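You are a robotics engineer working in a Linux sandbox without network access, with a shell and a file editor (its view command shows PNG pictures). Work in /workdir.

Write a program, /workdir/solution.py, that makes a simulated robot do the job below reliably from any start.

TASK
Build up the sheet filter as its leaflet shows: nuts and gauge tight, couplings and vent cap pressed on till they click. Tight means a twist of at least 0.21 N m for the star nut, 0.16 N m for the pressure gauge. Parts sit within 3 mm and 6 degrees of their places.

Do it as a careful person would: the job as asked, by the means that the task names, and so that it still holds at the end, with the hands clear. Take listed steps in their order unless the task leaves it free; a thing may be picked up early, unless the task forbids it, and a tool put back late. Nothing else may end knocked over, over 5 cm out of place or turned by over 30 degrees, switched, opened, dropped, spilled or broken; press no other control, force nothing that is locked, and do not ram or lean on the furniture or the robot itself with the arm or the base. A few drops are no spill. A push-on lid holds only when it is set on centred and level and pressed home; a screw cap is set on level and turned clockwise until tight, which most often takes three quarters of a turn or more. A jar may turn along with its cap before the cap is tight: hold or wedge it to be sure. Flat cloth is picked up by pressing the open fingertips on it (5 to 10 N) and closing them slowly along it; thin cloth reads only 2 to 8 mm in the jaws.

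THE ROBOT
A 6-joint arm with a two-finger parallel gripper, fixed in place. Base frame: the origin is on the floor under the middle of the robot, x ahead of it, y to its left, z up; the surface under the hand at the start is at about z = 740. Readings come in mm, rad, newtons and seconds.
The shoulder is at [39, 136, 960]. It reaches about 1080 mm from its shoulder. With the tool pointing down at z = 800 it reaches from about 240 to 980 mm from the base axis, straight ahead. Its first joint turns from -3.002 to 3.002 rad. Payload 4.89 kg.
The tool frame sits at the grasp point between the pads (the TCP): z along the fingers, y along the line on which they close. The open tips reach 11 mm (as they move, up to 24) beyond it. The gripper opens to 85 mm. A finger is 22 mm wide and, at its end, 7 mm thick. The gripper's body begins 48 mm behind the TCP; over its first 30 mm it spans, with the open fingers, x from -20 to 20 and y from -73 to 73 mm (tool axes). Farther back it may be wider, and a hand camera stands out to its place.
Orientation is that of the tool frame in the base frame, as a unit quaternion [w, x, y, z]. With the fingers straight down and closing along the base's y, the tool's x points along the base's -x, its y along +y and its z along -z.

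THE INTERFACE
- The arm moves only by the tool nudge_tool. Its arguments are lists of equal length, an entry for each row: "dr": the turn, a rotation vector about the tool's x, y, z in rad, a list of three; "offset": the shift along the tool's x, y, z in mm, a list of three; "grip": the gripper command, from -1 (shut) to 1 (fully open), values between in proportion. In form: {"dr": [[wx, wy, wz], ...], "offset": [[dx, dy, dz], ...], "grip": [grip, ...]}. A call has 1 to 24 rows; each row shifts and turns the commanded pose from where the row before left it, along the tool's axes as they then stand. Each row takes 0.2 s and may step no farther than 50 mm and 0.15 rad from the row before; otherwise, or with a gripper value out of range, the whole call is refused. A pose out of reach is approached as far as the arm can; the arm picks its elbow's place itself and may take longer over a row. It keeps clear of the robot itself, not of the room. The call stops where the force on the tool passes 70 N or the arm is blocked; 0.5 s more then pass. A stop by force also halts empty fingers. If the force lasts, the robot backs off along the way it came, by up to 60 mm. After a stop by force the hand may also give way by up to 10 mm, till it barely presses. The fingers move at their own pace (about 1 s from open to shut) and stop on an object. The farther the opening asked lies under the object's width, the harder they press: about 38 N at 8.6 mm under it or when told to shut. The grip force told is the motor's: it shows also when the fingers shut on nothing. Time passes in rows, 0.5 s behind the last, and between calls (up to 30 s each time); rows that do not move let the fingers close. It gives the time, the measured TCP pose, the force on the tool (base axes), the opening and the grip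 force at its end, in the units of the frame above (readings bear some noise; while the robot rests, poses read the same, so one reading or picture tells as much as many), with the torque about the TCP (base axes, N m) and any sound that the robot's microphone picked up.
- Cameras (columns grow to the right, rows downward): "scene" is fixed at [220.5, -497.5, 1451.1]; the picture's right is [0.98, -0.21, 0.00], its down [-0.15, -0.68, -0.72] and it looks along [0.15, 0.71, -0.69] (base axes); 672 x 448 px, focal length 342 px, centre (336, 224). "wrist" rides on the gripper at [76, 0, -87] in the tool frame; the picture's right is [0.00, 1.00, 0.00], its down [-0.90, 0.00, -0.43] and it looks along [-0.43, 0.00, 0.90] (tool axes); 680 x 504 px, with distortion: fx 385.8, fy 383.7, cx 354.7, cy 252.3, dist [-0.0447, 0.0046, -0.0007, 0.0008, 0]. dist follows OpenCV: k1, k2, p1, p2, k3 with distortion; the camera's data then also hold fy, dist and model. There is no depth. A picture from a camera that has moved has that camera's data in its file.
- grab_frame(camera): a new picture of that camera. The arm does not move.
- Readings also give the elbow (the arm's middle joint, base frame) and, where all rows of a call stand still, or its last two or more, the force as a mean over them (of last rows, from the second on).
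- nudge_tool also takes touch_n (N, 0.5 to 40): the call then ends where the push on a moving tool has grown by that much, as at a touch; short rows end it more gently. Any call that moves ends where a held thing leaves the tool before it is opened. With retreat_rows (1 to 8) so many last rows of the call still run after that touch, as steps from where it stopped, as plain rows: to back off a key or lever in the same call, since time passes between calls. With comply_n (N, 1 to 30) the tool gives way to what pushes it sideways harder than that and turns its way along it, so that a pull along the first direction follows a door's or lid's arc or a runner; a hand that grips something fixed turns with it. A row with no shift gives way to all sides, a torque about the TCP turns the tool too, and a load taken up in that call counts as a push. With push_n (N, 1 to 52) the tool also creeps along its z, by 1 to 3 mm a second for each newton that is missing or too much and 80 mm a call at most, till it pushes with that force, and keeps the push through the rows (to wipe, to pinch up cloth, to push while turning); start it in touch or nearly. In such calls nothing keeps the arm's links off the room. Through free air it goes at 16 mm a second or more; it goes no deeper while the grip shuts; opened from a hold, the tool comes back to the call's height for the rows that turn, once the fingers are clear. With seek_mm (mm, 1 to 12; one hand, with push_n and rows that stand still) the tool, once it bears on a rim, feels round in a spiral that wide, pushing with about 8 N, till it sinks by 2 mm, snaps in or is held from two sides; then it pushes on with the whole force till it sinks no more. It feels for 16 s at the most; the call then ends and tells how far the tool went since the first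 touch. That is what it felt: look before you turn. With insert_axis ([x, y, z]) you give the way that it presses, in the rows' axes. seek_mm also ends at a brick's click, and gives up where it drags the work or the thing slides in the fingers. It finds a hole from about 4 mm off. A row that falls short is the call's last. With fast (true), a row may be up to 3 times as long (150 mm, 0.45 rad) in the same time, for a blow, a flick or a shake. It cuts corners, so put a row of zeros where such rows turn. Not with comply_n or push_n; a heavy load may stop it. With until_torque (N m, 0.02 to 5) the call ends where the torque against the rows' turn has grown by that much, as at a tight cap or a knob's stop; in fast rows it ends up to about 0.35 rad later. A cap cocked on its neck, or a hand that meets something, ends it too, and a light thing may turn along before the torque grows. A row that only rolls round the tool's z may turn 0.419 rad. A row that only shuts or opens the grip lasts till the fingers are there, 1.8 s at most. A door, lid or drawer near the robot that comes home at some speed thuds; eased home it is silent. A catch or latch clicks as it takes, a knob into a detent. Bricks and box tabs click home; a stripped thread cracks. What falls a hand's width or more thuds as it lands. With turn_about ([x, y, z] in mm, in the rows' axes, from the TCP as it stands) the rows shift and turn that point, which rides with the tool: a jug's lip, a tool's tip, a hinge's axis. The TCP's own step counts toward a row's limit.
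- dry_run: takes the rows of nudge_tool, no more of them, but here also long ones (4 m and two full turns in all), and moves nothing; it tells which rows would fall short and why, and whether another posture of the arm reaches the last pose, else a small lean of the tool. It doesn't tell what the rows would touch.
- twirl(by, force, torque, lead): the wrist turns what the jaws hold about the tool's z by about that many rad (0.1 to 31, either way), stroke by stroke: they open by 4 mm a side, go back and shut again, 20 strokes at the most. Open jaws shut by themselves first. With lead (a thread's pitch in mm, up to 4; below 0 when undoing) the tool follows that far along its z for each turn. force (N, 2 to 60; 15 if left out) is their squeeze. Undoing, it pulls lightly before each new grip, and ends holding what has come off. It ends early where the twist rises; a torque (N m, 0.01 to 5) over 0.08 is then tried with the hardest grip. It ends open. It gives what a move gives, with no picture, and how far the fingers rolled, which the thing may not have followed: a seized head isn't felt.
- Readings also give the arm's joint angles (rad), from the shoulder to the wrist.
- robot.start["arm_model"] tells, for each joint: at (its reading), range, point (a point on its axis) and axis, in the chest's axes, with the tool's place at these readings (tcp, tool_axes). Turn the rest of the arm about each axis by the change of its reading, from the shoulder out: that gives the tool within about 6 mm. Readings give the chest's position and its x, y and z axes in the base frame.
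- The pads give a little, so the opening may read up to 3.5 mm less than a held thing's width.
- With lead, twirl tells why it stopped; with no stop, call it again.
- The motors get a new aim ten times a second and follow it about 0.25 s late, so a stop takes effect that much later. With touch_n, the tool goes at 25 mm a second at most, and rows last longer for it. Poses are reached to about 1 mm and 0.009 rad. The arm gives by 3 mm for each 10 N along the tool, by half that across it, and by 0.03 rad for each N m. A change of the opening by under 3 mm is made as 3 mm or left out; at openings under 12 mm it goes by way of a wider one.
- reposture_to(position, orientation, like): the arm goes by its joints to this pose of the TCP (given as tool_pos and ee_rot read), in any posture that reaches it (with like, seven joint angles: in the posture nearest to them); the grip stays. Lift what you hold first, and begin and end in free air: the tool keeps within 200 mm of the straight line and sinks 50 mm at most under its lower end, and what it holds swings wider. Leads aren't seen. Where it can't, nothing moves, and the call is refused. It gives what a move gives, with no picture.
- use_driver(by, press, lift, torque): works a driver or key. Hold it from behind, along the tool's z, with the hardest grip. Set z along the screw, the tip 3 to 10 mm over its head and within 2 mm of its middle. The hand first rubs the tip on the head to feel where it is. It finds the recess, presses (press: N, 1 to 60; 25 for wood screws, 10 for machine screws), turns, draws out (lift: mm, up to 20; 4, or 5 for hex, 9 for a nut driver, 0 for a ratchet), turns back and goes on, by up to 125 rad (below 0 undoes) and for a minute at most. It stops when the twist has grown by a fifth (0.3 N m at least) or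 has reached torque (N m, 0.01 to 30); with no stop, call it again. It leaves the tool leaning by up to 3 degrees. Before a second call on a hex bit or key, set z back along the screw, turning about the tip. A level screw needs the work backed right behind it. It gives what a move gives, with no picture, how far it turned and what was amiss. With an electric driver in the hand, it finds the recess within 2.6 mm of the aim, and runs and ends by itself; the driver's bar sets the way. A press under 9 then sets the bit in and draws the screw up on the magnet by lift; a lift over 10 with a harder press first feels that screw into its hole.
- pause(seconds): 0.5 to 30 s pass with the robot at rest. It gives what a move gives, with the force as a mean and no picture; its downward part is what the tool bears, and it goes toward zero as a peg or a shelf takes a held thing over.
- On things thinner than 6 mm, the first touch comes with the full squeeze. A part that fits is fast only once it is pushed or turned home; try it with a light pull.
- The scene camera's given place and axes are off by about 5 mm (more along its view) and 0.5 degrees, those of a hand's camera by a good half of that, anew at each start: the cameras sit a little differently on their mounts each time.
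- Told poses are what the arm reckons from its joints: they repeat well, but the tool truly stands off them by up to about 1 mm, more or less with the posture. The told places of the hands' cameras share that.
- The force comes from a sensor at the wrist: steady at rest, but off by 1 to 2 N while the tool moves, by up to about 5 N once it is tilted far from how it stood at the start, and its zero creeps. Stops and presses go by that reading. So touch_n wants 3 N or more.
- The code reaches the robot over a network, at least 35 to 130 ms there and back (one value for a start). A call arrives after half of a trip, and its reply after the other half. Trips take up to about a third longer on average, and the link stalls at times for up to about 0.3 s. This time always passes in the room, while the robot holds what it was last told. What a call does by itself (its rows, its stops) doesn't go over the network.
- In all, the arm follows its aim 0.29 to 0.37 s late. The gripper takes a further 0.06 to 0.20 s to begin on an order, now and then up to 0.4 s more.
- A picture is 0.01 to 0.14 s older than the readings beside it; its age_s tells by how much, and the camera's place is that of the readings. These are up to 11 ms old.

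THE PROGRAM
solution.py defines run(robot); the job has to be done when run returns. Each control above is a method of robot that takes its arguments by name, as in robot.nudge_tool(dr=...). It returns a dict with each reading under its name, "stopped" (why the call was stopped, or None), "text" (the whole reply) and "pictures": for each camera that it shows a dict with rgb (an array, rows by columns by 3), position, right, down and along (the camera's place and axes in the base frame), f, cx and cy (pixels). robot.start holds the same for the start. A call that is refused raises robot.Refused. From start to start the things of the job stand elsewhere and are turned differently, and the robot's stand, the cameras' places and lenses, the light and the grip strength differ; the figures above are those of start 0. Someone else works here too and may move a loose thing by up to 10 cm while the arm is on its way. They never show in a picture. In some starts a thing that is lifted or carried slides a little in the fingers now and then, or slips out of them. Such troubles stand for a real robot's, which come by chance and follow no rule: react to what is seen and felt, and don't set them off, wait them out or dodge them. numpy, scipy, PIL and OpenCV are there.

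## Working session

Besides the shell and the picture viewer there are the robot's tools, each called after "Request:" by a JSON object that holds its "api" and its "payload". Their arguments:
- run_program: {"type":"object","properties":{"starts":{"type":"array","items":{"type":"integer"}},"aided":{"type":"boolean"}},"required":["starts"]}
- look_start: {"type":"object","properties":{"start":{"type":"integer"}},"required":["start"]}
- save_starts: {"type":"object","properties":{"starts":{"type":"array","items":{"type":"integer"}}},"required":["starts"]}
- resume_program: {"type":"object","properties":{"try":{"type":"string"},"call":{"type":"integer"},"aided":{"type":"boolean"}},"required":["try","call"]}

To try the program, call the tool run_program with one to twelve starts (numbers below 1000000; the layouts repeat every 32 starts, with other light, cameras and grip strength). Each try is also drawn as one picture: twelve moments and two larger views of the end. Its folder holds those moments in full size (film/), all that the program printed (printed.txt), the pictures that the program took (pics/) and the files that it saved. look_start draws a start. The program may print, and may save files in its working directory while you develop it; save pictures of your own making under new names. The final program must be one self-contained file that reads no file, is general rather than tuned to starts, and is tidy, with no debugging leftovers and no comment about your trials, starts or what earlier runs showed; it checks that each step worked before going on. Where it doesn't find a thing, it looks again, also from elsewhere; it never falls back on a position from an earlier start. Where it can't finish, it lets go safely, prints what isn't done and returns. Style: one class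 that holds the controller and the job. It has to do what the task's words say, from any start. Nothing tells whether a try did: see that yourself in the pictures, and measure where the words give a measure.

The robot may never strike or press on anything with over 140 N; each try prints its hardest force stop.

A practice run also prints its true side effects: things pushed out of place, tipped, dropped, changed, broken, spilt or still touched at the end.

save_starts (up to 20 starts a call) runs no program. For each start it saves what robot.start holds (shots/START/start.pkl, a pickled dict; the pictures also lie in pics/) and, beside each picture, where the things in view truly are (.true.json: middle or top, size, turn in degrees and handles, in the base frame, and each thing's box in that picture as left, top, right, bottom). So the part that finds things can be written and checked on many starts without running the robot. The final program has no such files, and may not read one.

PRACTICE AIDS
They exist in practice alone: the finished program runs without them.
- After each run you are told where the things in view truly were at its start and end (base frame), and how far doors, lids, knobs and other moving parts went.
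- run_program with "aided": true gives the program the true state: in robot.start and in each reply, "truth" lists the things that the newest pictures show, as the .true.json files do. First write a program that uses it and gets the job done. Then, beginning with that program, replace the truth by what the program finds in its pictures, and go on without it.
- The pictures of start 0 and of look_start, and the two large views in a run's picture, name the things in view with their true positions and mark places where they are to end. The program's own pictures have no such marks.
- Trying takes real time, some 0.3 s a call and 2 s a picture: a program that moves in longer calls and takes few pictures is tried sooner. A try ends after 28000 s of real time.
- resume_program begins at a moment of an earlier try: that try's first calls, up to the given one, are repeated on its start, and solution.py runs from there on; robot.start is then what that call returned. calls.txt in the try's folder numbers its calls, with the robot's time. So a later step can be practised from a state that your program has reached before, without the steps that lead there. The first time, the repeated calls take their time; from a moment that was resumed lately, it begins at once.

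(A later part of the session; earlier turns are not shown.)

View /workdir/dev/o.png

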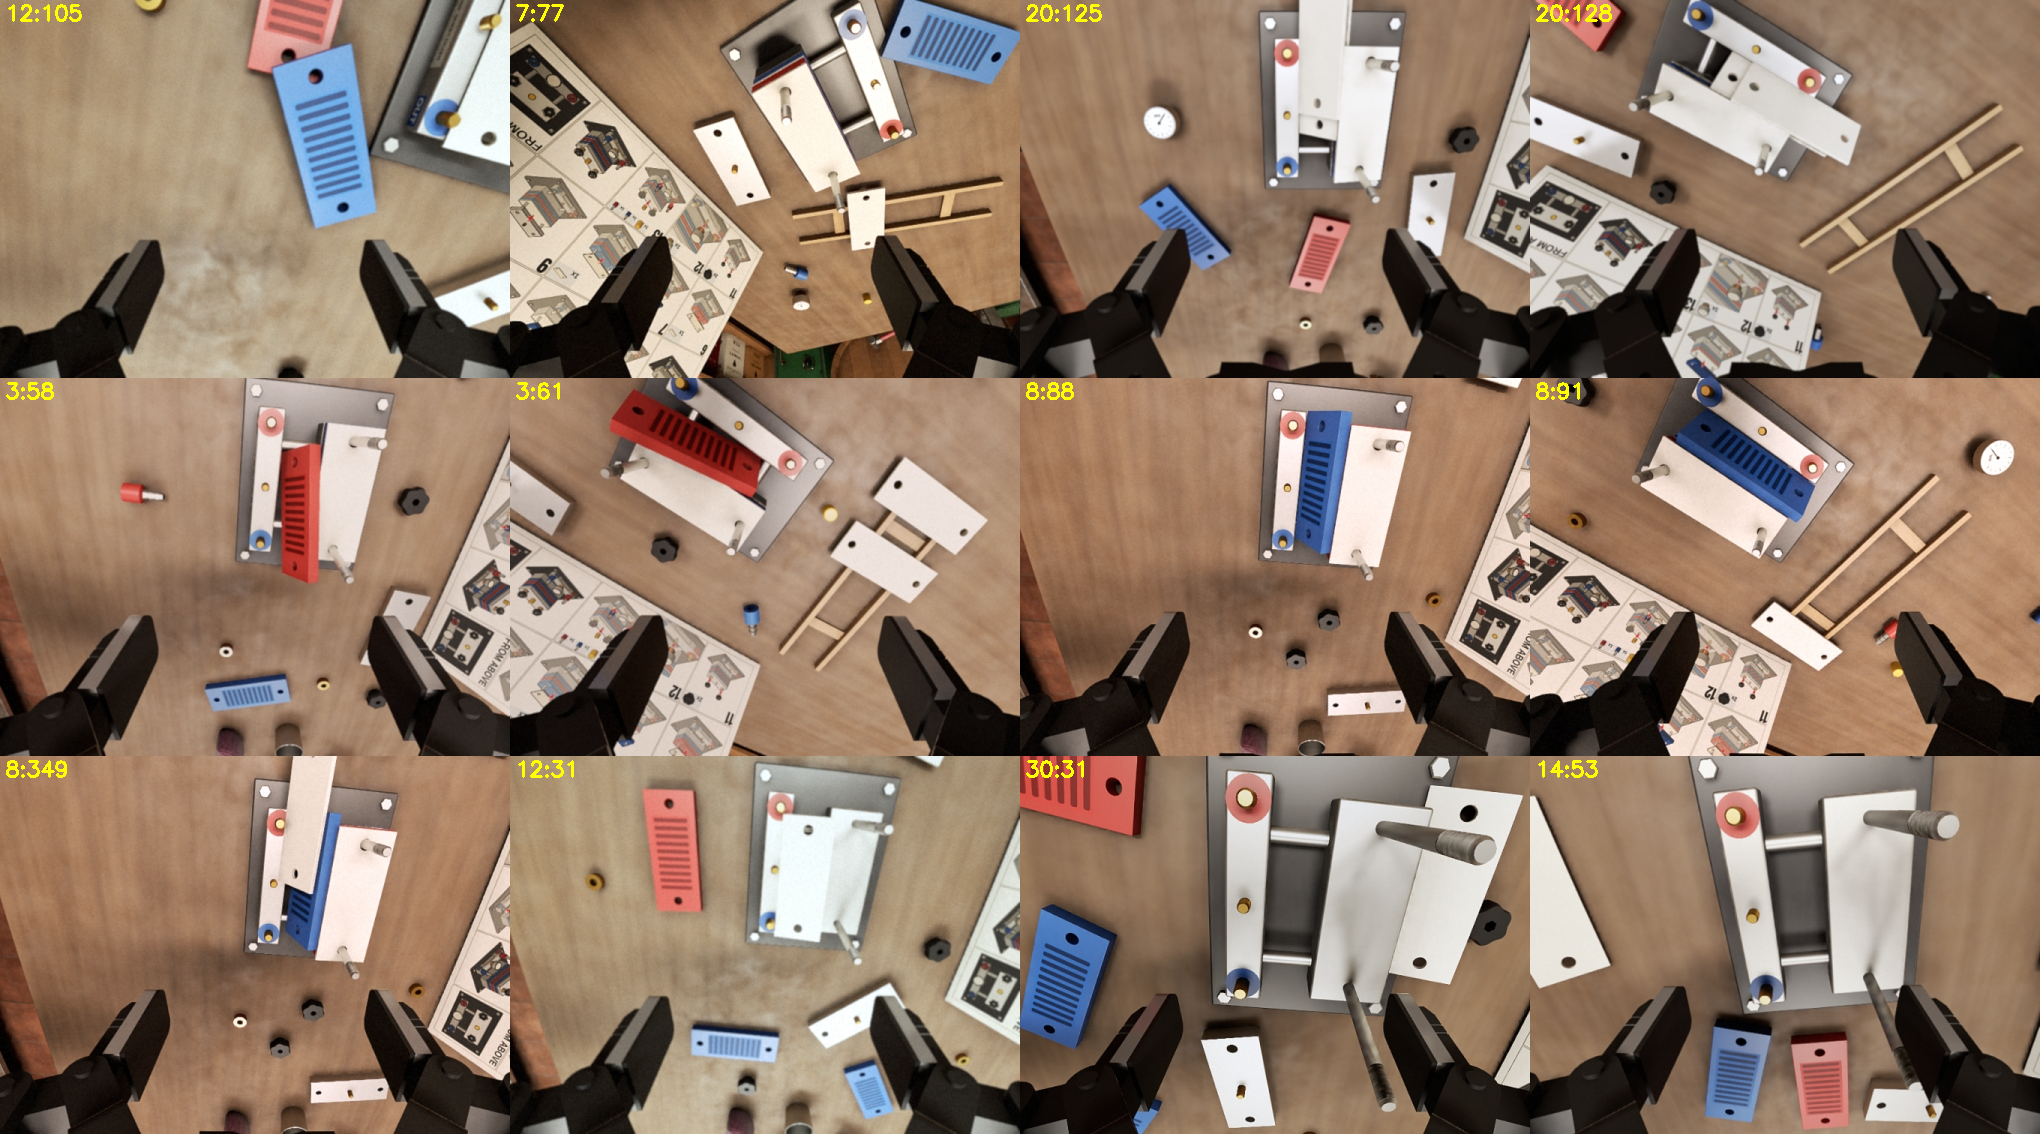

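```bash
cd /workdir && export OMP_NUM_THREADS=1 OPENBLAS_NUM_THREADS=1; python -m dev.case 029 "start8 p84,14,0,touch_n|push_n|shove" "start30 p29,15,0,touch_n|push_n|shove" "start12 p27,12,0,touch_n|push_n|shove" "start14 p267,16,0,touch_n|push_n|shove|take|set_d"
```

```text
== start8 p84
 {'touch_n': 4} p=[-31.5 -48.4 91.2] F=[-1.2 -1.1 0.7] w=0.0 gf=45.1 row 5
 {'push_n': 8} p=[ -60.1 -154.4 36.1] F=[0. 0.8 0.2] w=0.0 gf=45.3 
 shove(<blue plate [ -9.3 -37.4 47.4] z[-62 -62 47] yaw135>) pic111-111 -> 
 {'touch_n': 4} p=[-30.8 -48.6 90.7] F=[-1.1 -1. 0.3] w=0.0 gf=48.8 row 5
 {'push_n': 8} p=[ -59.8 -154.8 34.9] F=[0. 0.3 0.1] w=0.0 gf=48.8 
 shove(<blue plate [ -9.2 -38. 47.3] z[-61 -61 50] yaw135>) pic142-142 -> 
 {'touch_n': 4} p=[-30.9 -49.1 95.3] F=[-0.1 -0.1 0.3] w=0.0 gf=45.8 row 3
 {'push_n': 8} p=[ -86.4 -143.7 39.9] F=[0.4 0.9 0.7] w=0.0 gf=44.6 
 shove(<blue plate [ -9.5 -38. 47.3] z[-62 -61 50] yaw-45>) pic156-156 -> 
 {'touch_n': 4} p=[ 12.7 -49.1 89.6] F=[ 0.1 -0.1 0.2] w=0.0 gf=50.6 row 5
 {'push_n': 8} p=[ 40.4 -155.2 34.4] F=[0. 0.6 0.3] w=0.0 gf=50.5 
 shove(<blue plate [ -9.5 -38. 46.5] z[-61 -61 50] yaw135>) pic162-162 -> 
 {'touch_n': 4} p=[-31.4 -48.9 92.7] F=[-0.9 -0.7 0. ] w=0.0 gf=50.0 row 4
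 {'push_n': 8} p=[ 22.8 -143.8 36.4] F=[ 0.6 0.1 -0.1] w=0.0 gf=50.4 
== start30 p29
 {'touch_n': 4} p=[65. 51.1 32.2] F=[-0.7 0.7 4.2] w=0.0 gf=49.3 
 {'touch_n': 15} p=[60.8 53.5 31.8] F=[ 1.7 -0.7 2.1] w=0.0 gf=50.2 row 4
 shove(<sheet [-12.9 57.3 13.5] z[-16 -15 98] yaw-45>) pic35-35 -> 
 {'touch_n': 4} p=[62.6 58.1 30. ] F=[-0.2 -0.1 1.8] w=0.0 gf=49.1 
 {'touch_n': 15} p=[54.1 59.1 31. ] F=[ 2.2 -1.4 1.8] w=0.0 gf=49.2 row 5
 shove(<sheet [-16.1 54.6 6.4] z[17 17 97] yaw135>) pic43-43 -> 
 {'touch_n': 4} p=[62.1 50.6 32. ] F=[-0.3 -0.2 2.6] w=0.0 gf=52.0 
 {'touch_n': 15} p=[53.9 54. 32.1] F=[ 2.1 -1.9 0.6] w=0.0 gf=52.5 row 5
 shove(<sheet [-16.1 55.1 6.3] z[17 17 97] yaw135>) pic47-47 -> 
 {'touch_n': 4} p=[63.1 60.3 30.1] F=[-2. 0.4 2.1] w=0.0 gf=49.8 
 {'touch_n': 15} p=[54.1 60.2 30.6] F=[ 1.9 -1.3 1.8] w=0.0 gf=49.9 row 5
 shove(<sheet [-16. 56.2 6. ] z[16 16 97] yaw135>) pic51-51 -> 
 {'touch_n': 4} p=[62.9 56.1 30.3] F=[0.1 1.1 1.7] w=0.0 gf=49.5 row 7
 {'touch_n': 15} p=[53.7 57.5 32. ] F=[ 3.2 -1.2 1.6] w=0.0 gf=49.5 row 5
 shove(<sheet [-16.1 57.2 5.8] z[16 16 97] yaw136>) pic59-59 -> 
== start12 p27
 {'touch_n': 4} p=[-0.5 -0.1 63.8] F=[ 0.2 -0.3 0.1] w=0.0 gf=36.3 
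 {'touch_n': 15} p=[ 6.8 -9.5 65.5] F=[2.7 2.9 1. ] w=0.0 gf=36.5 row 5
 shove(<sheet [ 9.9 -43.3 34.6] z[-15 -15 98] yaw-44>) pic35-35 -> 
 {'touch_n': 4} p=[-0.6 0.3 63.7] F=[-0.1 -0.7 0. ] w=0.0 gf=33.7 
 {'touch_n': 15} p=[ 7.7 -9.9 65.9] F=[4.4 3.6 0.8] w=0.0 gf=33.8 row 6
 shove(<sheet [ 11.6 -43.3 34.6] z[-15 -14 98] yaw-41>) pic39-39 -> 
 {'touch_n': 4} p=[18.1 -4.1 66. ] F=[-1.4 -0.9 0.5] w=0.0 gf=36.4 
 {'touch_n': 15} p=[ 19.1 -14.2 70.2] F=[1.2 1.4 1. ] w=0.0 gf=36.4 row 6
 shove(<sheet [ 13. -43.1 33.9] z[-15 -14 98] yaw-41>) pic43-43 -> 
 {'touch_n': 4} p=[12.3 -4.4 66.2] F=[-0.9 -0.5 -0.1] w=0.0 gf=33.7 
 {'touch_n': 15} p=[ 12.4 -119.4 66.2] F=[-0.7 0.1 0.2] w=0.0 gf=33.5 
 shove(<sheet [ 12.8 -43.4 34.6] z[-14 -14 98] yaw136>) pic47-47 -> 
== start14 p267
 {'touch_n': 4} p=[-137.3 -54. 27.9] F=[0.2 1.6 0.4] w=0.0 gf=48.9 
 {'touch_n': 15} p=[ -79.7 -155. 28.4] F=[0. 2.4 0. ] w=0.0 gf=48.5 
 shove(<vent cap [-129.8 -69.1 7.9] z[-77 -64 0] yaw-50>) pic273-273 -> 
 {'touch_n': 6} p=[-130.2 -145. 35.9] F=[0.4 1. 0.9] w=28.8 gf=0.2 row 4
 <G [-127.8 -141.3 29.3] z[ 60 22 -77] o29 d3.0 p50 sq0>) RAISED the fingers met something on their way to the vent cap w=28.8 gf=0.0 F=[0.8, 1.2, 0.4]
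 {'touch_n': 6} p=[-113.8 -112.8 29. ] F=[-0.2 2.6 0.9] w=28.8 gf=0.0 
 <G [-114. -113.4 28.7] z[-24 -9 -97] o29 d3.8 p-75 sq0>) pic277-277 -> w=15.6
 {'touch_n': 3.5} p=[ -66.1 -182.8 39.6] F=[-0.5 2.3 0.8] w=15.6 gf=35.2 row 3
 set_down([492.4 374.2 768.7] M) pic277-277 -> 
 {'touch_n': 4} p=[ -65.2 -152. 25.8] F=[0.3 2.3 0.1] w=0.0 gf=43.6 
 {'touch_n': 15} p=[ -77. -197. 26.1] F=[-0.2 2.1 0.2] w=0.0 gf=43.4 
 shove(<vent cap [ -71.1 -173.1 18. ] z[ 0 0 -100] yaw150>) pic279-279 -> 
 {'touch_n': 4} p=[-109.3 -214.4 25.7] F=[-0.8 2.1 1. ] w=0.0 gf=47.6 
 {'touch_n': 15} p=[ -63.4 -214. 26.8] F=[-1.2 3.4 3. ] w=0.0 gf=47.5 
 shove(<vent cap [ -87.4 -214.6 18. ] z[ 0 0 -100] yaw150>) pic281-281 -> 
 {'touch_n': 4} p=[ -59.3 -192.1 25.9] F=[-0.5 1.8 0.2] w=0.0 gf=32.9 
```

```bash
cd /workdir && export OMP_NUM_THREADS=1 OPENBLAS_NUM_THREADS=1; python -m dev.case 029 "start14 p184,13,0,take|measure|put_on|set_d|-> <" "start20 p95,6,0,take|measure|put_on|set_d|-> <" "start3 p302,8,0,take\(|measure|put_on|set_d|-> <" "start11 p179,7,0,take\(|measure|put_on|set_d|-> <"  "start30 p267,6,0,take|measure|put_on|set_d|-> <" "start7 p84,14,0,take\(|measure|put_on|set_d|-> <|left the" "start8 p51,12,0,take\(|measure|put_on|set_d|-> <|left the"
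```

```text
== start14 p184
 put_on(nut) RAISED the nut slipped out of the fingers
 insp250 pic188-190 -> <nut [-120.9 -54.4 7.9] z[-51 61 60] yaw174> 
 insp120 pic190-192 -> <nut [-120.9 -54.4 7.9] z[-51 61 60] yaw174> 
 <G [-139.4 -52.8 36.7] z[ -2 3 -100] o42 d7.6 p55 sq0>) pic192-192 -> w=32.0
 set_down([479.3 358.9 772.2] M) pic192-192 -> 
 insp120 pic192-194 -> <nut [ -74. -188.9 0. ] z[ 0 0 100] yaw60> 
 <G [ -74. -188.9 31.3] z[ 0 0 -100] o42 d11.0 p0 sq1>) pic194-194 -> w=29.6
 measure_hold() RAISED the nut does not sit square in the fingers
 put_on(nut) RAISED the nut does not sit square in the fingers
 set_down([504. 345.9 771.3] M) pic195-195 -> 
 insp120 pic197-199 -> <nut [ -42. -188.9 0. ] z[ 0 0 100] yaw70> 
 <G [ -42. -188.9 31.3] z[ 0 0 -100] o42 d11.0 p0 sq1>) pic199-199 -> w=30.0
 measure_hold() RAISED the nut does not sit square in the fingers
== start20 p95
 put_on(red plate) RAISED the red plate slipped out of the fingers
 insp250 pic99-101 -> <red plate [126.3 -32. 15.9] z[ 12 -21 97] yaw115> 
 insp120 pic101-103 -> <red plate [126.1 -31.9 15.7] z[ 10 -22 97] yaw115> 
 <G [131.2 -29.5 38.6] z[-10 22 -97] o65 d9.5 p0 sq1>) pic103-103 -> w=52.0
 measure_hold() pic103-104 -> <red plate [ 0.1 0.3 24.2] z[ 0 1 -100] yaw-0>
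 put_on(red plate) RAISED the red plate did not go over its post
== start3 p302
 put_on(gauge) RAISED the gauge slipped out of the fingers
 insp250 pic310-312 -> <gauge [ -41.7 -128.2 5.9] z[-70 40 59] yaw-166> 
 insp120 pic331-333 -> <gauge [ -42.2 -129.9 5.9] z[-70 40 59] yaw-166> 
 <G [ -74. -138.5 36. ] z[ 70 -40 -59] o48 d6.1 p0 sq1>) pic333-333 -> w=34.7
 measure_hold() RAISED the gauge does not sit square in the fingers
 put_on(gauge) RAISED the gauge does not sit square in the fingers
 set_down([592.7 261.4 784.5] M) pic334-334 -> 
 insp120 pic336-338 -> <gauge [ -65.4 -190.5 -0. ] z[ 0 0 100] yaw30> 
== start11 p179
 put_on(gauge) RAISED the gauge slipped out of the fingers
 insp250 pic185-187 -> <gauge [-166.7 -130.5 17.7] z[-34 94 0] yaw-160> 
 insp120 pic225-227 -> <gauge [-175.2 -136.3 5.9] z[14 80 59] yaw124> 
 <G [-194. -109.3 33. ] z[-14 -80 -59] o48 d8.5 p0 sq1>) pic227-227 -> w=38.0
 measure_hold() RAISED the gauge does not sit square in the fingers
 put_on(gauge) RAISED the gauge does not sit square in the fingers
 set_down([571.2 202.1 783.1] M) pic228-228 -> 
== start30 p267
 put_on(nut) RAISED the nut slipped out of the fingers
 insp250 pic271-273 -> <nut [91.2 22.6 31. ] z[ 0 0 -100] yaw170> 
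 insp120 pic273-275 -> <nut [91.9 24.4 -0. ] z[ 0 0 100] yaw50> 
 <G [91.9 24.4 36.1] z[ 0 0 -100] o42 d8.2 p0 sq1>) pic275-275 -> w=28.5
 measure_hold() RAISED the nut does not sit square in the fingers
 put_on(nut) RAISED the nut does not sit square in the fingers
== start7 p84
 put_on(sheet) RAISED the sheet slipped out of the fingers
 insp120 pic84-86 -> <sheet [-118.6 93. 13. ] z[ 0 0 100] yaw-99> 
 <G [-114.1 92.1 31.9] z[ -4 -26 -97] o65 d6.5 p-15 sq0>) pic86-86 -> w=52.1
 set_down([696.8 195.9 759. ] M) pic86-86 -> 
 insp120 pic86-88 -> <sheet [241.3 5.7 -0. ] z[ 0 0 100] yaw-60> 
 <G [241.3 5.7 21.9] z[ 0 0 -100] o65 d3.2 p0 sq1>) RAISED the jaws did not close on the sheet w=49.6 gf=0.8 F=[-1.5, -0.5, 6.0]
 insp120 pic88-90 -> <sheet [241.6 4.6 -0. ] z[ 0 0 100] yaw-60> 
 <G [241.6 4.6 21.9] z[ 0 0 -100] o65 d3.2 p0 sq1>) pic90-90 -> w=52.1
 {} p=[ 11.7 -16.3 165.4] F=[-0.2 0.1 0.4] w=49.1 gf=0.1 row 5: the held thing left the tool; the commanded pose is 
 put_on(sheet) RAISED the sheet slipped out of the fingers
 insp250 pic94-96 -> <sheet [ 41.9 -52.8 48.8] z[68 24 69] yaw-70> 
 insp250 pic100-102 -> <sheet [-15.3 95.1 43.3] z[ 1 63 78] yaw-76> 
== start8 p51
 put_on(sheet) RAISED the sheet slipped out of the fingers
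 insp120 pic53-55 -> <sheet [-31.8 85.5 4.4] z[ 9 13 99] yaw-33> 
 insp120 pic55-57 -> <sheet [-31.8 85.5 4.3] z[ 8 14 99] yaw147> 
 <G [ 7.2 94.3 21.9] z[ 0 0 -100] o65 d3.4 p0 sq0>) pic57-57 -> w=51.9
 {} p=[ 7.3 80.6 140.7] F=[-0.2 0.5 0. ] w=48.8 gf=0.1 row 5: the held thing left the tool; the commanded pose is 
 set_down([474.6 231.9 761.6] M) RAISED the sheet slipped out of the fingers
 insp120 pic57-59 -> <sheet [-30.1 85.9 4.2] z[ 9 14 99] yaw148> 
 <G [ 7.6 94.8 22.7] z[ 7 -5 -100] o65 d2.6 p-5 sq0>) pic59-59 -> w=51.9
 set_down([473.7 232.7 762.7] M) pic59-59 -> 
 insp120 pic59-61 -> <sheet [ -19.8 -245.2 -0. ] z[ 0 0 100] yaw135> 
 <G [ -19.8 -245.2 21.9] z[ 0 0 -100] o65 d3.2 p0 sq1>) pic61-61 -> w=51.9
 {} p=[ 99.9 -130.5 80. ] F=[-0.4 -0.5 0.4] w=47.5 gf=0.1 row 16: the held thing left the tool; the commanded pose is 
```

```bash
cd /workdir && wc -l src/*.py dev/*.py && cat src/a_shapes.py
```

```text
   143 src/a_shapes.py
   309 src/b_vision.py
   158 src/c_arm.py
   658 src/d_job.py
    56 dev/ba.py
    15 dev/case.py
    18 dev/col.py
   101 dev/core.py
    29 dev/drops.py
     9 dev/e1.py
    32 dev/e_survey.py
     5 dev/ed.py
    38 dev/inject.py
    54 dev/lay.py
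   138 dev/lib0.py
   106 dev/lib1.py
    18 dev/mont.py
    20 dev/pl.py
    24 dev/rect.py
     6 dev/show.py
    63 dev/sv.py
     6 dev/t.py
     9 dev/t2.py
    16 dev/t3.py
    10 dev/tab.py
    26 dev/tab2.py
    11 dev/tab3.py
    24 dev/tri.py
   199 dev/vis.py
    12 dev/vw.py
    74 dev/wrap.py
    11 dev/x1.py
  2398 total
"""Builds up the sheet filter as its leaflet shows. Lengths are in mm, angles in rad."""
from collections import namedtuple
from contextlib import suppress
from itertools import combinations, product

import cv2
import numpy as np
from scipy.spatial.transform import Rotation

UP = np.array([0.0, 0.0, 1.0])
TABLE = 740.0


# ---------------------------------------------------------------- geometry

def turn(rotvec):
    return Rotation.from_rotvec(rotvec).as_matrix()


def rotvec(axes):
    return Rotation.from_matrix(axes).as_rotvec()


def heading(angle):
    return np.stack([np.cos(angle), np.sin(angle), np.zeros_like(angle)], -1)


def bearing(vector):
    return np.arctan2(vector[..., 1], vector[..., 0])


def length(vector):
    return np.linalg.norm(vector, axis=-1)


def ramp(value, low, high):
    return np.clip((value - low) / (high - low), 0, 1)


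def ring(x, y, z, radius, count=32, hole=False, ripple=0.0):
    """Points of a circle, or with ripple of a six-lobed star, each with the normal that leads off the face."""
    angle = (np.arange(count) + 0.5) * 2 * np.pi / count
    out = heading(angle - np.arctan2(6 * ripple * np.sin(6 * angle), radius))
    points = [x, y, z] + (radius - ripple * np.cos(6 * angle))[:, None] * heading(angle)
    return np.hstack([points, -out if hole else out])


def oblong(x, y, z, long, wide, gap=2.5):
    """Points of a rectangle, each with the normal that leads off the face."""
    rows = []
    for out, reach, side in zip(heading(np.arange(4) * np.pi / 2), [long, wide] * 2, [wide, long] * 2):
        for along in np.linspace(2 - side / 2, side / 2 - 2, round(side / gap)):
            rows.append([*([x, y, z] + out * reach / 2 + np.cross(UP, out) * along), *out])
    return np.array(rows)


# ---------------------------------------------------------------- the parts

# A part's frame has its origin in the middle of its foot and z up, as the part sits in the filter.
# width, grip: how wide and at what height the jaws take it; bite: how far the tips go past that height;
# squeeze: how far under the width the jaws are sent; cues: (tint, radius) of the patches that give it away;
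# profile: (radius, top) of each cylinder from the foot up; face: (outer radius, inner radius, height) of the edges
# seen from above; bores: (radius, height) of openings; rests: tilts in degrees in which it can lie.
Shape = namedtuple("Shape", "height width grip bite squeeze cues profile face bores rests ripple",
                   defaults=[(), (), (), (), (), 0])
COUPLING = Shape(44, 21, 11, 6, 9, (), [(10.4, 21), (3.3, 44)], (4.3, 3, 43.5), [(5, 0)], (0, 90))
SHAPES = {
    "sheet": Shape(4, 52, 2, 3.5, 3),
    "blue plate": Shape(12, 52, 6, 3.5, 9),
    "red plate": Shape(12, 52, 6, 3.5, 9),
    "cover": Shape(14, 52, 7, 3.5, 9),
    "collar": Shape(9, 19.3, 4.5, 3.5, 9, [("yellow", 9), ("dark", 4.5)], [(9.65, 9)], (9.55, 4.4, 9),
                    [(4.4, 0), (4.4, 9)], (0, 90)),
    "nut": Shape(20, 28.7, 14, 7, 9, [("black", 15), ("dark", 12)], [(9, 8), (14.8, 20)], (14, 3.8, 20),
                 [(4, 0), (4, 20)], (0, 53, 90, 180), 1.2),
    "gauge": Shape(30, 35.4, 22, 5, 9, [("white", 15)], [(7.5, 14), (17.7, 30)], (16.3, 1.45, 30),
                   [(4, 0)], (0, 54, 90, 180)),
    "vent cap": Shape(18, 16, 9, 3.5, 6, [("yellow", 9)], [(8, 18)], (7.1, 0, 16), [(4, 0)], (0, 90, 180)),
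    "blue coupling": COUPLING._replace(cues=[("blue", 11)]),
    "red coupling": COUPLING._replace(cues=[("red", 11)]),
}
FLAT_LENGTH, HOLE_SPACING = 130.0, 104.0
FLAT_RIM = oblong(0, 0, 0, FLAT_LENGTH, 52)
FLAT_FACE = np.vstack([FLAT_RIM, ring(52, 0, 0, 4.9, hole=True), ring(-52, 0, 0, 4.9, hole=True)])

# The filter's frame has its origin on the table between the rods, x from the red port's side to the blue one's,
# and y away from the manifold.
BASE_EDGES = np.vstack([oblong(0, -28, 7.2, 198, 147.3, 6), oblong(0, -74, 29.2, 147, 25, 6),
                        oblong(0, 0, 37.2, 128.8, 51, 6), ring(60, -74, 31, 12.5, 20), ring(-60, -74, 31, 12.5, 20)])
BASE_MARKS = np.vstack([ring(52, 0, 128, 3.3), ring(-52, 0, 128, 3.3), ring(60, -74, 44, 4.1, 20),
                        ring(-60, -74, 44, 4.1, 20), ring(0, -74, 39.4, 3, 12)])
BASE_BLOCKS = [(0, -28, 199, 149, 7.5), (0, 0, 129, 51, 38), (0, -74, 147, 25, 31), (0, -74, 8, 8, 40)] + [
    (side * x, *rest) for side in (1, -1) for x, *rest in (
        (52, 0, 8, 8, 128), (60, -74, 10, 10, 44), (42, -44, 7, 38, 20), (88, 34, 12, 12, 11), (88, -90, 12, 12, 11))]
Part = namedtuple("Part", "kind place axes score")


def rims(shape):
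    """The circles of a turned part, the top face's last."""
    rows, low = [], 0
    for radius, top in shape.profile:
        ripple = shape.ripple * (top == shape.height)
        rows += [ring(0, 0, z, radius, round(3.3 * radius), ripple=ripple) for z in (low, top)]
        low = top
    return rows


def top_face(shape, holes=True):
    """The edges that show from above."""
    if not shape.profile:
        return (FLAT_FACE if holes else FLAT_RIM) + [0, 0, shape.height, 0, 0, 0]
    outer, inner, z = shape.face
    return np.vstack([ring(0, 0, z, outer, 48, ripple=shape.ripple)] + [ring(0, 0, z, inner, 20, True)] * (holes and inner > 0))


def hull(shape):
    """Points that span the part."""
    if shape.profile:
        return np.vstack(rims(shape))[::4, :3]
    return np.array(list(product(np.linspace(-65, 65, 9), (-26, 0, 26), (0, shape.height))))


def middle_of(part):
    """The point of a part's axis at which the jaws take it."""
    return part.place + SHAPES[part.kind].grip * part.axes[:, 2]


def in_hand(part, place, axes):
    """The part in the frame of a tool with that pose."""
    return part._replace(place=(part.place - place) @ axes, axes=axes.T @ part.axes)


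def levelled(part):
    """The part set level on the table."""
    return part._replace(place=np.array([*part.place[:2], TABLE]), axes=turn(UP * bearing(part.axes[:, 0])))


def settled(part):
    """The part as it must lie if it is nearly level, or nearly on the table."""
    if part.axes[2, 2] > 0.998:
        part = part._replace(axes=turn(UP * bearing(part.axes[:, 0])))
    aloft = part.place[2] + (hull(SHAPES[part.kind]) @ part.axes[2]).min() - TABLE
    return part._replace(place=part.place - aloft * UP) if aloft < 2.5 else part
```

```bash
cd /workdir && cat src/b_vision.py | head -420
```

```text
# ---------------------------------------------------------------- pictures

View = namedtuple("View", "origin axes camera soft tints weight")
Fit = namedtuple("Fit", "place axes hits mount")
CELL, ZONE_CORNER, ZONE_CELLS = 2.0, np.array([-620.0, -420.0, 0.0]), (600, 400)


def tints(rgb):
    """How much each pixel looks red, blue, yellow, white, black and dark, in 64ths, against the table's wood."""
    log = np.log(cv2.GaussianBlur(rgb, (0, 0), 0.6) + 12)
    colour = np.stack([log[..., 0] - log[..., 1], log[..., 1] - log[..., 2], log[..., 1]], -1)
    wood = colour[(np.abs(colour[..., :2] - 0.2).max(-1) < 0.12) & (colour[..., 2] > 4.2)]
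    wood = np.median(wood, 0) if len(wood) > 5000 else np.float32([0.2, 0.2, 4.9])
    warm, gold, light = np.moveaxis(colour - wood, -1, 0)
    blue = ramp(-warm - gold, 0.55, 0.75)
    grey = ramp(-warm - gold, 0.12, 0.25) * (1 - blue)
    found = {"red": ramp(warm - np.maximum(gold, 0), 0.17, 0.35), "blue": blue,
             "yellow": ramp(gold - 0.5 * np.maximum(warm, 0), 0.12, 0.3), "white": grey * ramp(light, -0.2, 0.1),
             "black": np.maximum(grey * ramp(-light, -0.1, 0.2), ramp(-light, 0.8, 1.2)), "dark": 5.7 - log.max(-1)}
    return {name: np.uint8(np.clip(64 * image + 0.5, 0, 255)) for name, image in found.items()}


def shade(view, tint):
    return view.tints[tint] / np.float32(64)


def make_view(picture, mount):
    """A wrist picture without its distortion; weight is zero on the open fingers and toward the horizon."""
    size = picture["rgb"].shape[1::-1]
    camera = np.array([[picture["f"], 0, picture["cx"]], [0, picture.get("fy", picture["f"]), picture["cy"]], [0, 0, 1]])
    maps = cv2.initUndistortRectifyMap(camera, np.array(picture.get("dist", np.zeros(5)), float), None, camera, size,
                                       cv2.CV_32FC1)
    rgb = cv2.remap(picture["rgb"], *maps, cv2.INTER_CUBIC, borderMode=cv2.BORDER_REPLICATE).astype(np.float32)
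    axes = np.column_stack([picture["right"], picture["down"], picture["along"]])
    rays = np.dstack([*np.meshgrid(*map(np.arange, size)), np.ones(size[::-1])]) @ np.linalg.inv(camera).T
    weight = ramp(-(rays @ axes[2]) / length(rays), 0.35, 0.6) * ((rays[..., 1] < 0.12) | (np.abs(rays[..., 0]) < 0.28))
    view = View(np.array(picture["position"], float), axes, camera, np.sqrt(rgb + 4), tints(rgb), np.float32(weight))
    return remount(view, mount)


def remount(view, mount):
    return view._replace(origin=view.origin + view.axes @ mount[:3], axes=view.axes @ turn(mount[3:6]))


def project(view, points):
    local = (points - view.origin) @ view.axes @ view.camera.T
    return np.clip(local[..., :2] / np.maximum(local[..., 2:], 1.0), -5000, 5000)


def unproject(view, pixel, height):
    ray = view.axes @ np.linalg.solve(view.camera, [*pixel, 1])
    return view.origin + ray * (height - view.origin[2]) / min(ray[2], -1e-3)


def lookup(image, pixels, how=cv2.INTER_LINEAR):
    rows = np.float32(pixels).reshape(-1, pixels.shape[-2], 2)
    return cv2.remap(image, rows, None, how).reshape(pixels.shape[:-1] + image.shape[2:])


def best_views(views, place, radius, count=3):
    """The views that show the place and most of what is round it, the fullest and sharpest first."""
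    around = place + ring(0, 0, 0, radius, 12)[:, :3]
    shown = np.array([lookup(view.weight, project(view, around)).mean() for view in views])
    merit = shown ** 3 / [length(view.origin - place) for view in views]
    return [views[k] for k in np.argsort(-merit)[:count] if shown[k] > 0.7]


def mosaic(views, tint, frame, height):
    """The mean of a tint over the views, on a level plane round the filter, and how much the views weigh there."""
    total = 0
    for view in views:
        plane = np.column_stack([CELL * frame.axes[:, :2], frame.place + frame.axes @ ZONE_CORNER + height * UP - view.origin])
        total += cv2.warpPerspective(cv2.merge([shade(view, tint) * view.weight, view.weight]),
                                     view.camera @ view.axes.T @ plane, ZONE_CELLS, flags=cv2.WARP_INVERSE_MAP + 1)
    return total[..., 0] / (total[..., 1] + 1e-9), total[..., 1]


def patches(views, tint, radius, frame, top):
    """Places up to a height at which the views agree on a round patch of the tint, the clearest first."""
    heights, contrast = np.arange(4.0, top, 4.0), []
    for height in heights:
        mean, weight = mosaic(views, tint, frame, height)
        seen = np.float32(weight > 0.05)
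        inner, outer = (cv2.GaussianBlur(mean * seen, (0, 0), blur) / (cv2.GaussianBlur(seen, (0, 0), blur) + 1e-6)
                        for blur in (0.5 * radius / CELL, 1.4 * radius / CELL))
        contrast.append((inner - outer) * ramp(weight, 0.7, 1.4) - 0.0005 * height)
    best, level = np.max(contrast, 0), np.argmax(contrast, 0)
    rows, columns = np.nonzero((best > 0.2) & (best == cv2.dilate(best, np.ones((int(radius) // 2 * 2 + 3,) * 2))))
    local = ZONE_CORNER + np.column_stack([CELL * columns, CELL * rows, heights[level[rows, columns]]])
    return (frame.place + local @ frame.axes.T)[np.argsort(-best[rows, columns])]


def find_edges(view, points, tangents, normals, span):
    """Pixels of the first clear edge met along each normal, the normals in the picture, and which were found."""
    at = project(view, points)
    along = project(view, points + tangents) - at
    across = along[:, ::-1] * [1, -1] / (length(along)[:, None] + 1e-9)
    scale = np.sum((project(view, points + normals) - at) * across, 1)
    across *= np.sign(scale)[:, None]
    reach = np.clip(np.abs(scale) * span, 2.0, 30.0)
    steps = np.arange(-reach.max() - 1, reach.max() + 1.01, 0.25)
    line = at[:, None] + steps[None, :, None] * across[:, None]
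    profile = sum(lookup(view.soft, line + k * across[:, None, ::-1] * [1, -1], cv2.INTER_CUBIC) for k in (-1, 0, 1)) / 3
    slope = length(np.gradient(cv2.GaussianBlur(profile, (13, 1), 2.0), axis=1)) * 4
    middle = slope[:, 1:-1] * (np.abs(steps[1:-1]) <= reach[:, None])
    peak = (middle >= slope[:, :-2]) & (middle > slope[:, 2:]) & (middle > 0.3)
    peak &= middle >= 0.4 * (middle * peak).max(1, keepdims=True)
    i, k = np.arange(len(at)), peak.argmax(1) + 1
    left, top, right = slope[i, k - 1], slope[i, k], slope[i, k + 1]
    shift = steps[k] + 0.125 * np.clip((left - right) / np.minimum(left - 2 * top + right, -1e-6), -1, 1)
    inside = np.all((at > 4) & (at < np.array(view.weight.shape[::-1]) - 5), 1)
    return at + shift[:, None] * across, across, peak.any(1) & inside


def solve(residual, x, spread, scale):
    """Robust Gauss-Newton fit of x, which the given spreads hold near zero."""
    for _ in range(4):
        r = residual(x)
        jacobian = np.column_stack([(residual(x + step) - r) * 1e3 for step in np.diag(spread * 1e-3)])
        weight = 1 / (1 + (r / scale) ** 2) ** 2
        normal = jacobian.T @ (jacobian * weight[:, None]) + np.eye(len(x))
        x = x - spread * np.linalg.solve(normal, jacobian.T @ (r * weight) + x / spread)
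    return x


def fit_outline(views, outline, place, axes, spread, spans):
    """Lays an outline on the pictures' edges, looking as far as each span in turn. As far as spread lets each, it
    fits the shift (3), the turn (3), the outline's growth and, if spread goes on, the camera's mount (6)."""
    spread = np.array(spread, float) + 1e-6
    x = np.zeros(len(spread))

    def posed(x):
        turned = axes @ turn(x[3:6])
        normals = outline[:, 3:] @ turned.T
        return place + axes @ x[:3] + outline[:, :3] @ turned.T + x[6] * normals, turned[:, 2], normals

    def mounted(x):
        return [remount(view, x[7:]) for view in views] if len(x) > 7 else views

    def residual(x):
        points = posed(x)[0]
        return np.concatenate([np.sum((project(view, points) - edges) * across, 1) * clear
                               for view, (edges, across, clear) in zip(mounted(x), found)])

    for span in spans:
        points, up, normals = posed(x)
        found = [find_edges(view, points, np.cross(up, normals), normals, span) for view in mounted(x)]
        x = solve(residual, x, spread, max(0.8, 0.6 * span * views[0].camera[0, 0] / length(place - views[0].origin)))
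    hits = np.concatenate([clear for _, _, clear in found]) & (np.abs(residual(x)) < 1.0)
    return Fit(place + axes @ x[:3], axes @ turn(x[3:6]), hits.mean(), x[7:])


def edge_field(soft):
    """Per pixel the doubled direction of the colour's change as a complex number, of size 1 on a clear edge."""
    soft = cv2.GaussianBlur(soft, (0, 0), 0.8)
    change = cv2.Sobel(soft, -1, 1, 0, scale=1 / 8) + 1j * cv2.Sobel(soft, -1, 0, 1, scale=1 / 8)
    strength = np.sum(np.abs(change) ** 2, -1)
    return np.sum(change ** 2, -1) / (cv2.dilate(strength, np.ones((3, 3))) + 0.1)


def edge_marks(view, points, tangents):
    """The pixels of edge points, and the factors that turn the edge field there into agreement."""
    at = project(view, points)
    along = (project(view, points + tangents) - at) @ [1, 1j]
    return at, -(np.conj(along) / (np.abs(along) + 1e-9)) ** 2


def find_base(view):
    """The filter's frame from its red and blue disc, or None."""
    discs = []
    for tint in ("red", "blue"):
        _, _, stats, middles = cv2.connectedComponentsWithStats(np.uint8(shade(view, tint) * view.weight > 0.4))
        discs.append([unproject(view, middle, TABLE + 31) for area, middle in zip(stats[:, 4], middles) if 30 < area < 2500])
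    fits = []
    for red, blue in product(*discs):
        if abs(length(blue - red) - 120) < 14:
            axes = turn(UP * bearing(blue - red))
            fits.append(fit_outline([view], BASE_EDGES, (red + blue) / 2 - axes @ [0, -74, 31], axes,
                                    [8, 8, 4, 0, 0, 0.08, 0.3], (12, 7, 4, 2)))
    return max((fit for fit in fits if fit.hits > 0.5), key=lambda fit: fit.hits, default=None)


def find_leaflet(views, frame):
    """The middle of the leaflet's front edge on the table, and its axes."""
    white, weight = mosaic(views, "white", frame, 0)
    best = None
    for angle in np.radians(np.arange(-6, 6.1, 1)):
        local = turn(UP * angle)
        columns, rows, _ = np.moveaxis((np.dstack([*np.meshgrid(*[np.arange(-115, 116)] * 2), np.zeros((231, 231))]) @ local), -1, 0)
        inner, outer = (np.abs(columns) < 105) & (rows > 0) & (rows < 8), (np.abs(columns) < 113) & (rows > -4) & (rows < 8)
        score = cv2.filter2D(white * (weight > 0.3), -1, np.float32(2.5 * inner - 1.5 * outer) / inner.sum())
        row, column = np.unravel_index(score.argmax(), score.shape)
        if best is None or score.max() > best.score:
            place = frame.place + frame.axes @ (ZONE_CORNER + [CELL * column, CELL * row, 0])
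            best = Part("leaflet", place, frame.axes @ local, score.max())
    return best


def find_flats(views, holes):
    """Sheets, plates and the cover, level or leaning, from pairs of their holes."""
    found = []
    fields = {id(view): edge_field(cv2.GaussianBlur(view.soft, (0, 0), 1.5)) for view in views}
    for a, b in combinations(holes, 2):
        place, span = (a + b) / 2, length(b - a)
        if abs(span - HOLE_SPACING) > 6 or abs(a[2] - b[2]) > 95:
            continue
        x = (b - a) / span
        level = np.column_stack([x, heading(bearing(x) + np.pi / 2), np.cross(x, heading(bearing(x) + np.pi / 2))])
        seen = best_views(views, place, 45)
        if len(seen) < 2 or any(length(place - part.place) < 20 and abs(x @ part.axes[:, 0]) > 0.95 for part in found):
            continue

        def agreement(axes):
            total = 0
            for view in seen:
                at, factor = edge_marks(view, place + FLAT_RIM[:, :3] @ axes.T, np.cross(UP, FLAT_RIM[:, 3:]) @ axes.T)
                field = fields[id(view)]
                total += np.mean(lookup(field.real, at) * factor.real - lookup(field.imag, at) * factor.imag)
            return total / len(seen)

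        axes = max((level @ turn([roll, 0, 0]) for roll in np.radians(np.arange(-60, 61, 10))), key=agreement)
        if agreement(axes) < 0.25:
            continue
        fit = fit_outline(seen, FLAT_FACE, place, axes, [3, 3, 4, 0.15, 0.05, 0.03, 0.3], (4, 2.5, 1.5, 1))
        kind = flat_kind(seen, fit)
        if fit.hits > 0.5:
            found.append(settled(Part(kind, fit.place - SHAPES[kind].height * fit.axes[:, 2], fit.axes, fit.hits)))
    return found


def flat_kind(views, fit):
    """Plates tell by their colour, the cover by its nipple."""
    face = fit.place + oblong(0, 0, 0, 80, 40, 8)[:, :3] @ fit.axes.T
    for tint in ("blue", "red"):
        if np.mean([lookup(shade(view, tint), project(view, face)) for view in views]) > 0.3:
            return tint + " plate"
    nipple = fit.place + np.vstack([ring(0, 0, z, 3, 8) for z in (2, 6, 10)])[:, :3] @ fit.axes.T
    contrast = [length(lookup(view.soft, project(view, nipple)) - np.median(lookup(view.soft, project(view, face)), 0))
                for view in views]
    return "cover" if np.mean(contrast) > 2.5 else "sheet"


def close_up(view, place):
    """The view turned toward a place and scaled to 0.7 mm a pixel there, with its edge field as the picture."""
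    along = (place - view.origin) / length(place - view.origin)
    axes = view.axes @ Rotation.align_vectors([along @ view.axes], [UP])[0].as_matrix()
    focal = length(place - view.origin) / 0.7
    camera = np.array([[focal, 0, 70], [0, focal, 70], [0, 0, 1]])
    soft = cv2.warpPerspective(view.soft, camera @ axes.T @ view.axes @ np.linalg.inv(view.camera), (141, 141),
                               flags=cv2.INTER_CUBIC, borderMode=cv2.BORDER_REPLICATE)
    return view._replace(axes=axes, camera=camera, soft=edge_field(soft))


def seen_edges(shape, circles, eye):
    """The points and tangents of a turned part's rims and flanks that show from eye, all in the part's frame."""
    rows = [np.hstack([circles[:, :3], np.cross(UP, circles[:, 3:])])]
    radii, tops = np.array(shape.profile).T
    for radius, low, top in zip(radii, [0, *tops], tops):
        for flank in radius * heading(bearing(eye) + np.array([-1, 1]) * np.arccos(min(radius / length(eye[:2]), 1))):
            rows.append([[*flank[:2], z, *UP] for z in np.arange(low + 1, top, 2 / (length(eye[:2]) / length(eye) + 0.01))])
    rows = np.vstack(rows)
    ray = rows[:, None, :3] + np.arange(1.5, 40, 1.5)[:, None] * eye / length(eye)
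    solid = np.array([0, *(radii - 0.4), 0])
    solid[-2] -= shape.ripple
    hidden = length(ray[..., :2]) < solid[np.searchsorted([0.2, *(tops - 0.2)], ray[..., 2])]
    return np.hsplit(rows[~hidden.any(1)], 2)


def match_turned(views, kind, place):
    """The pose near a place, out of those in which a turned part can lie, that explains the most edges."""
    shape = SHAPES[kind]
    middle, place = shape.grip * UP, np.array([*place[:2], max(place[2] - 3, TABLE + 10)])
    circles = np.vstack(rims(shape) + [ring(0, 0, z, radius, 14) for radius, z in shape.bores])
    crops = [close_up(view, place) for view in views]
    windows = [np.lib.stride_tricks.sliding_window_view(crop.soft, (41, 41)) for crop in crops]
    places = place + np.stack(np.meshgrid(*[np.arange(-9.6, 9.7, 0.8)] * 2, np.arange(-11, 11.1)), -1).reshape(-1, 3)
    shifts = [np.clip(np.rint(project(crop, places)).astype(int) - 50, 0, 40) for crop in crops]
    best, most = None, -np.inf
    for tilt in shape.rests:
        yaws = np.arange(0, 360, 10) if tilt % 180 else np.arange(0, 60 if shape.ripple else 1, 10)
        for yaw in yaws:
            axes = Rotation.from_euler("ZYZ", [yaw, tilt, 30], degrees=True).as_matrix()
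            total, count = 0, 0
            for crop, window, shift in zip(crops, windows, shifts):
                points, tangents = seen_edges(shape, circles, (crop.origin - place) @ axes + middle)
                at, factor = edge_marks(crop, place + (points - middle) @ axes.T, tangents @ axes.T)
                columns, rows = np.clip(np.rint(at).astype(int) - 20, 0, 100).T
                total += np.tensordot(factor, window[rows, columns], 1).real[shift[:, 1], shift[:, 0]]
                count += len(at)
            aloft = places[:, 2] + ((hull(shape) - middle) @ axes[2]).min() - TABLE
            merit = (total / count - 0.08 * ramp(aloft, 1.5, 3) - (aloft < -1.5 - shape.ripple) - 0.2) * np.sqrt(count)
            k = merit.argmax()
            if merit[k] > most:
                best, most = Part(kind, places[k] - axes @ middle, axes, total[k] / count), merit[k]
    return best


def find_turned(views, kind, place):
    """The turned part near a place, if its edges and its colour show there."""
    shape, seen = SHAPES[kind], best_views(views, place, 18)
    if len(seen) < 2:
        return None
    part = match_turned(seen, kind, place)
    body = middle_of(part) + np.array(list(product((-0.22, 0, 0.22), repeat=3))) * shape.width
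    colour = max(np.mean(lookup(shade(view, shape.cues[0][0]), project(view, body))) for view in seen)
    part = part._replace(score=part.score + 0.2 * min(colour, 0.6))
    return settled(part) if part.score > 0.38 else None
```

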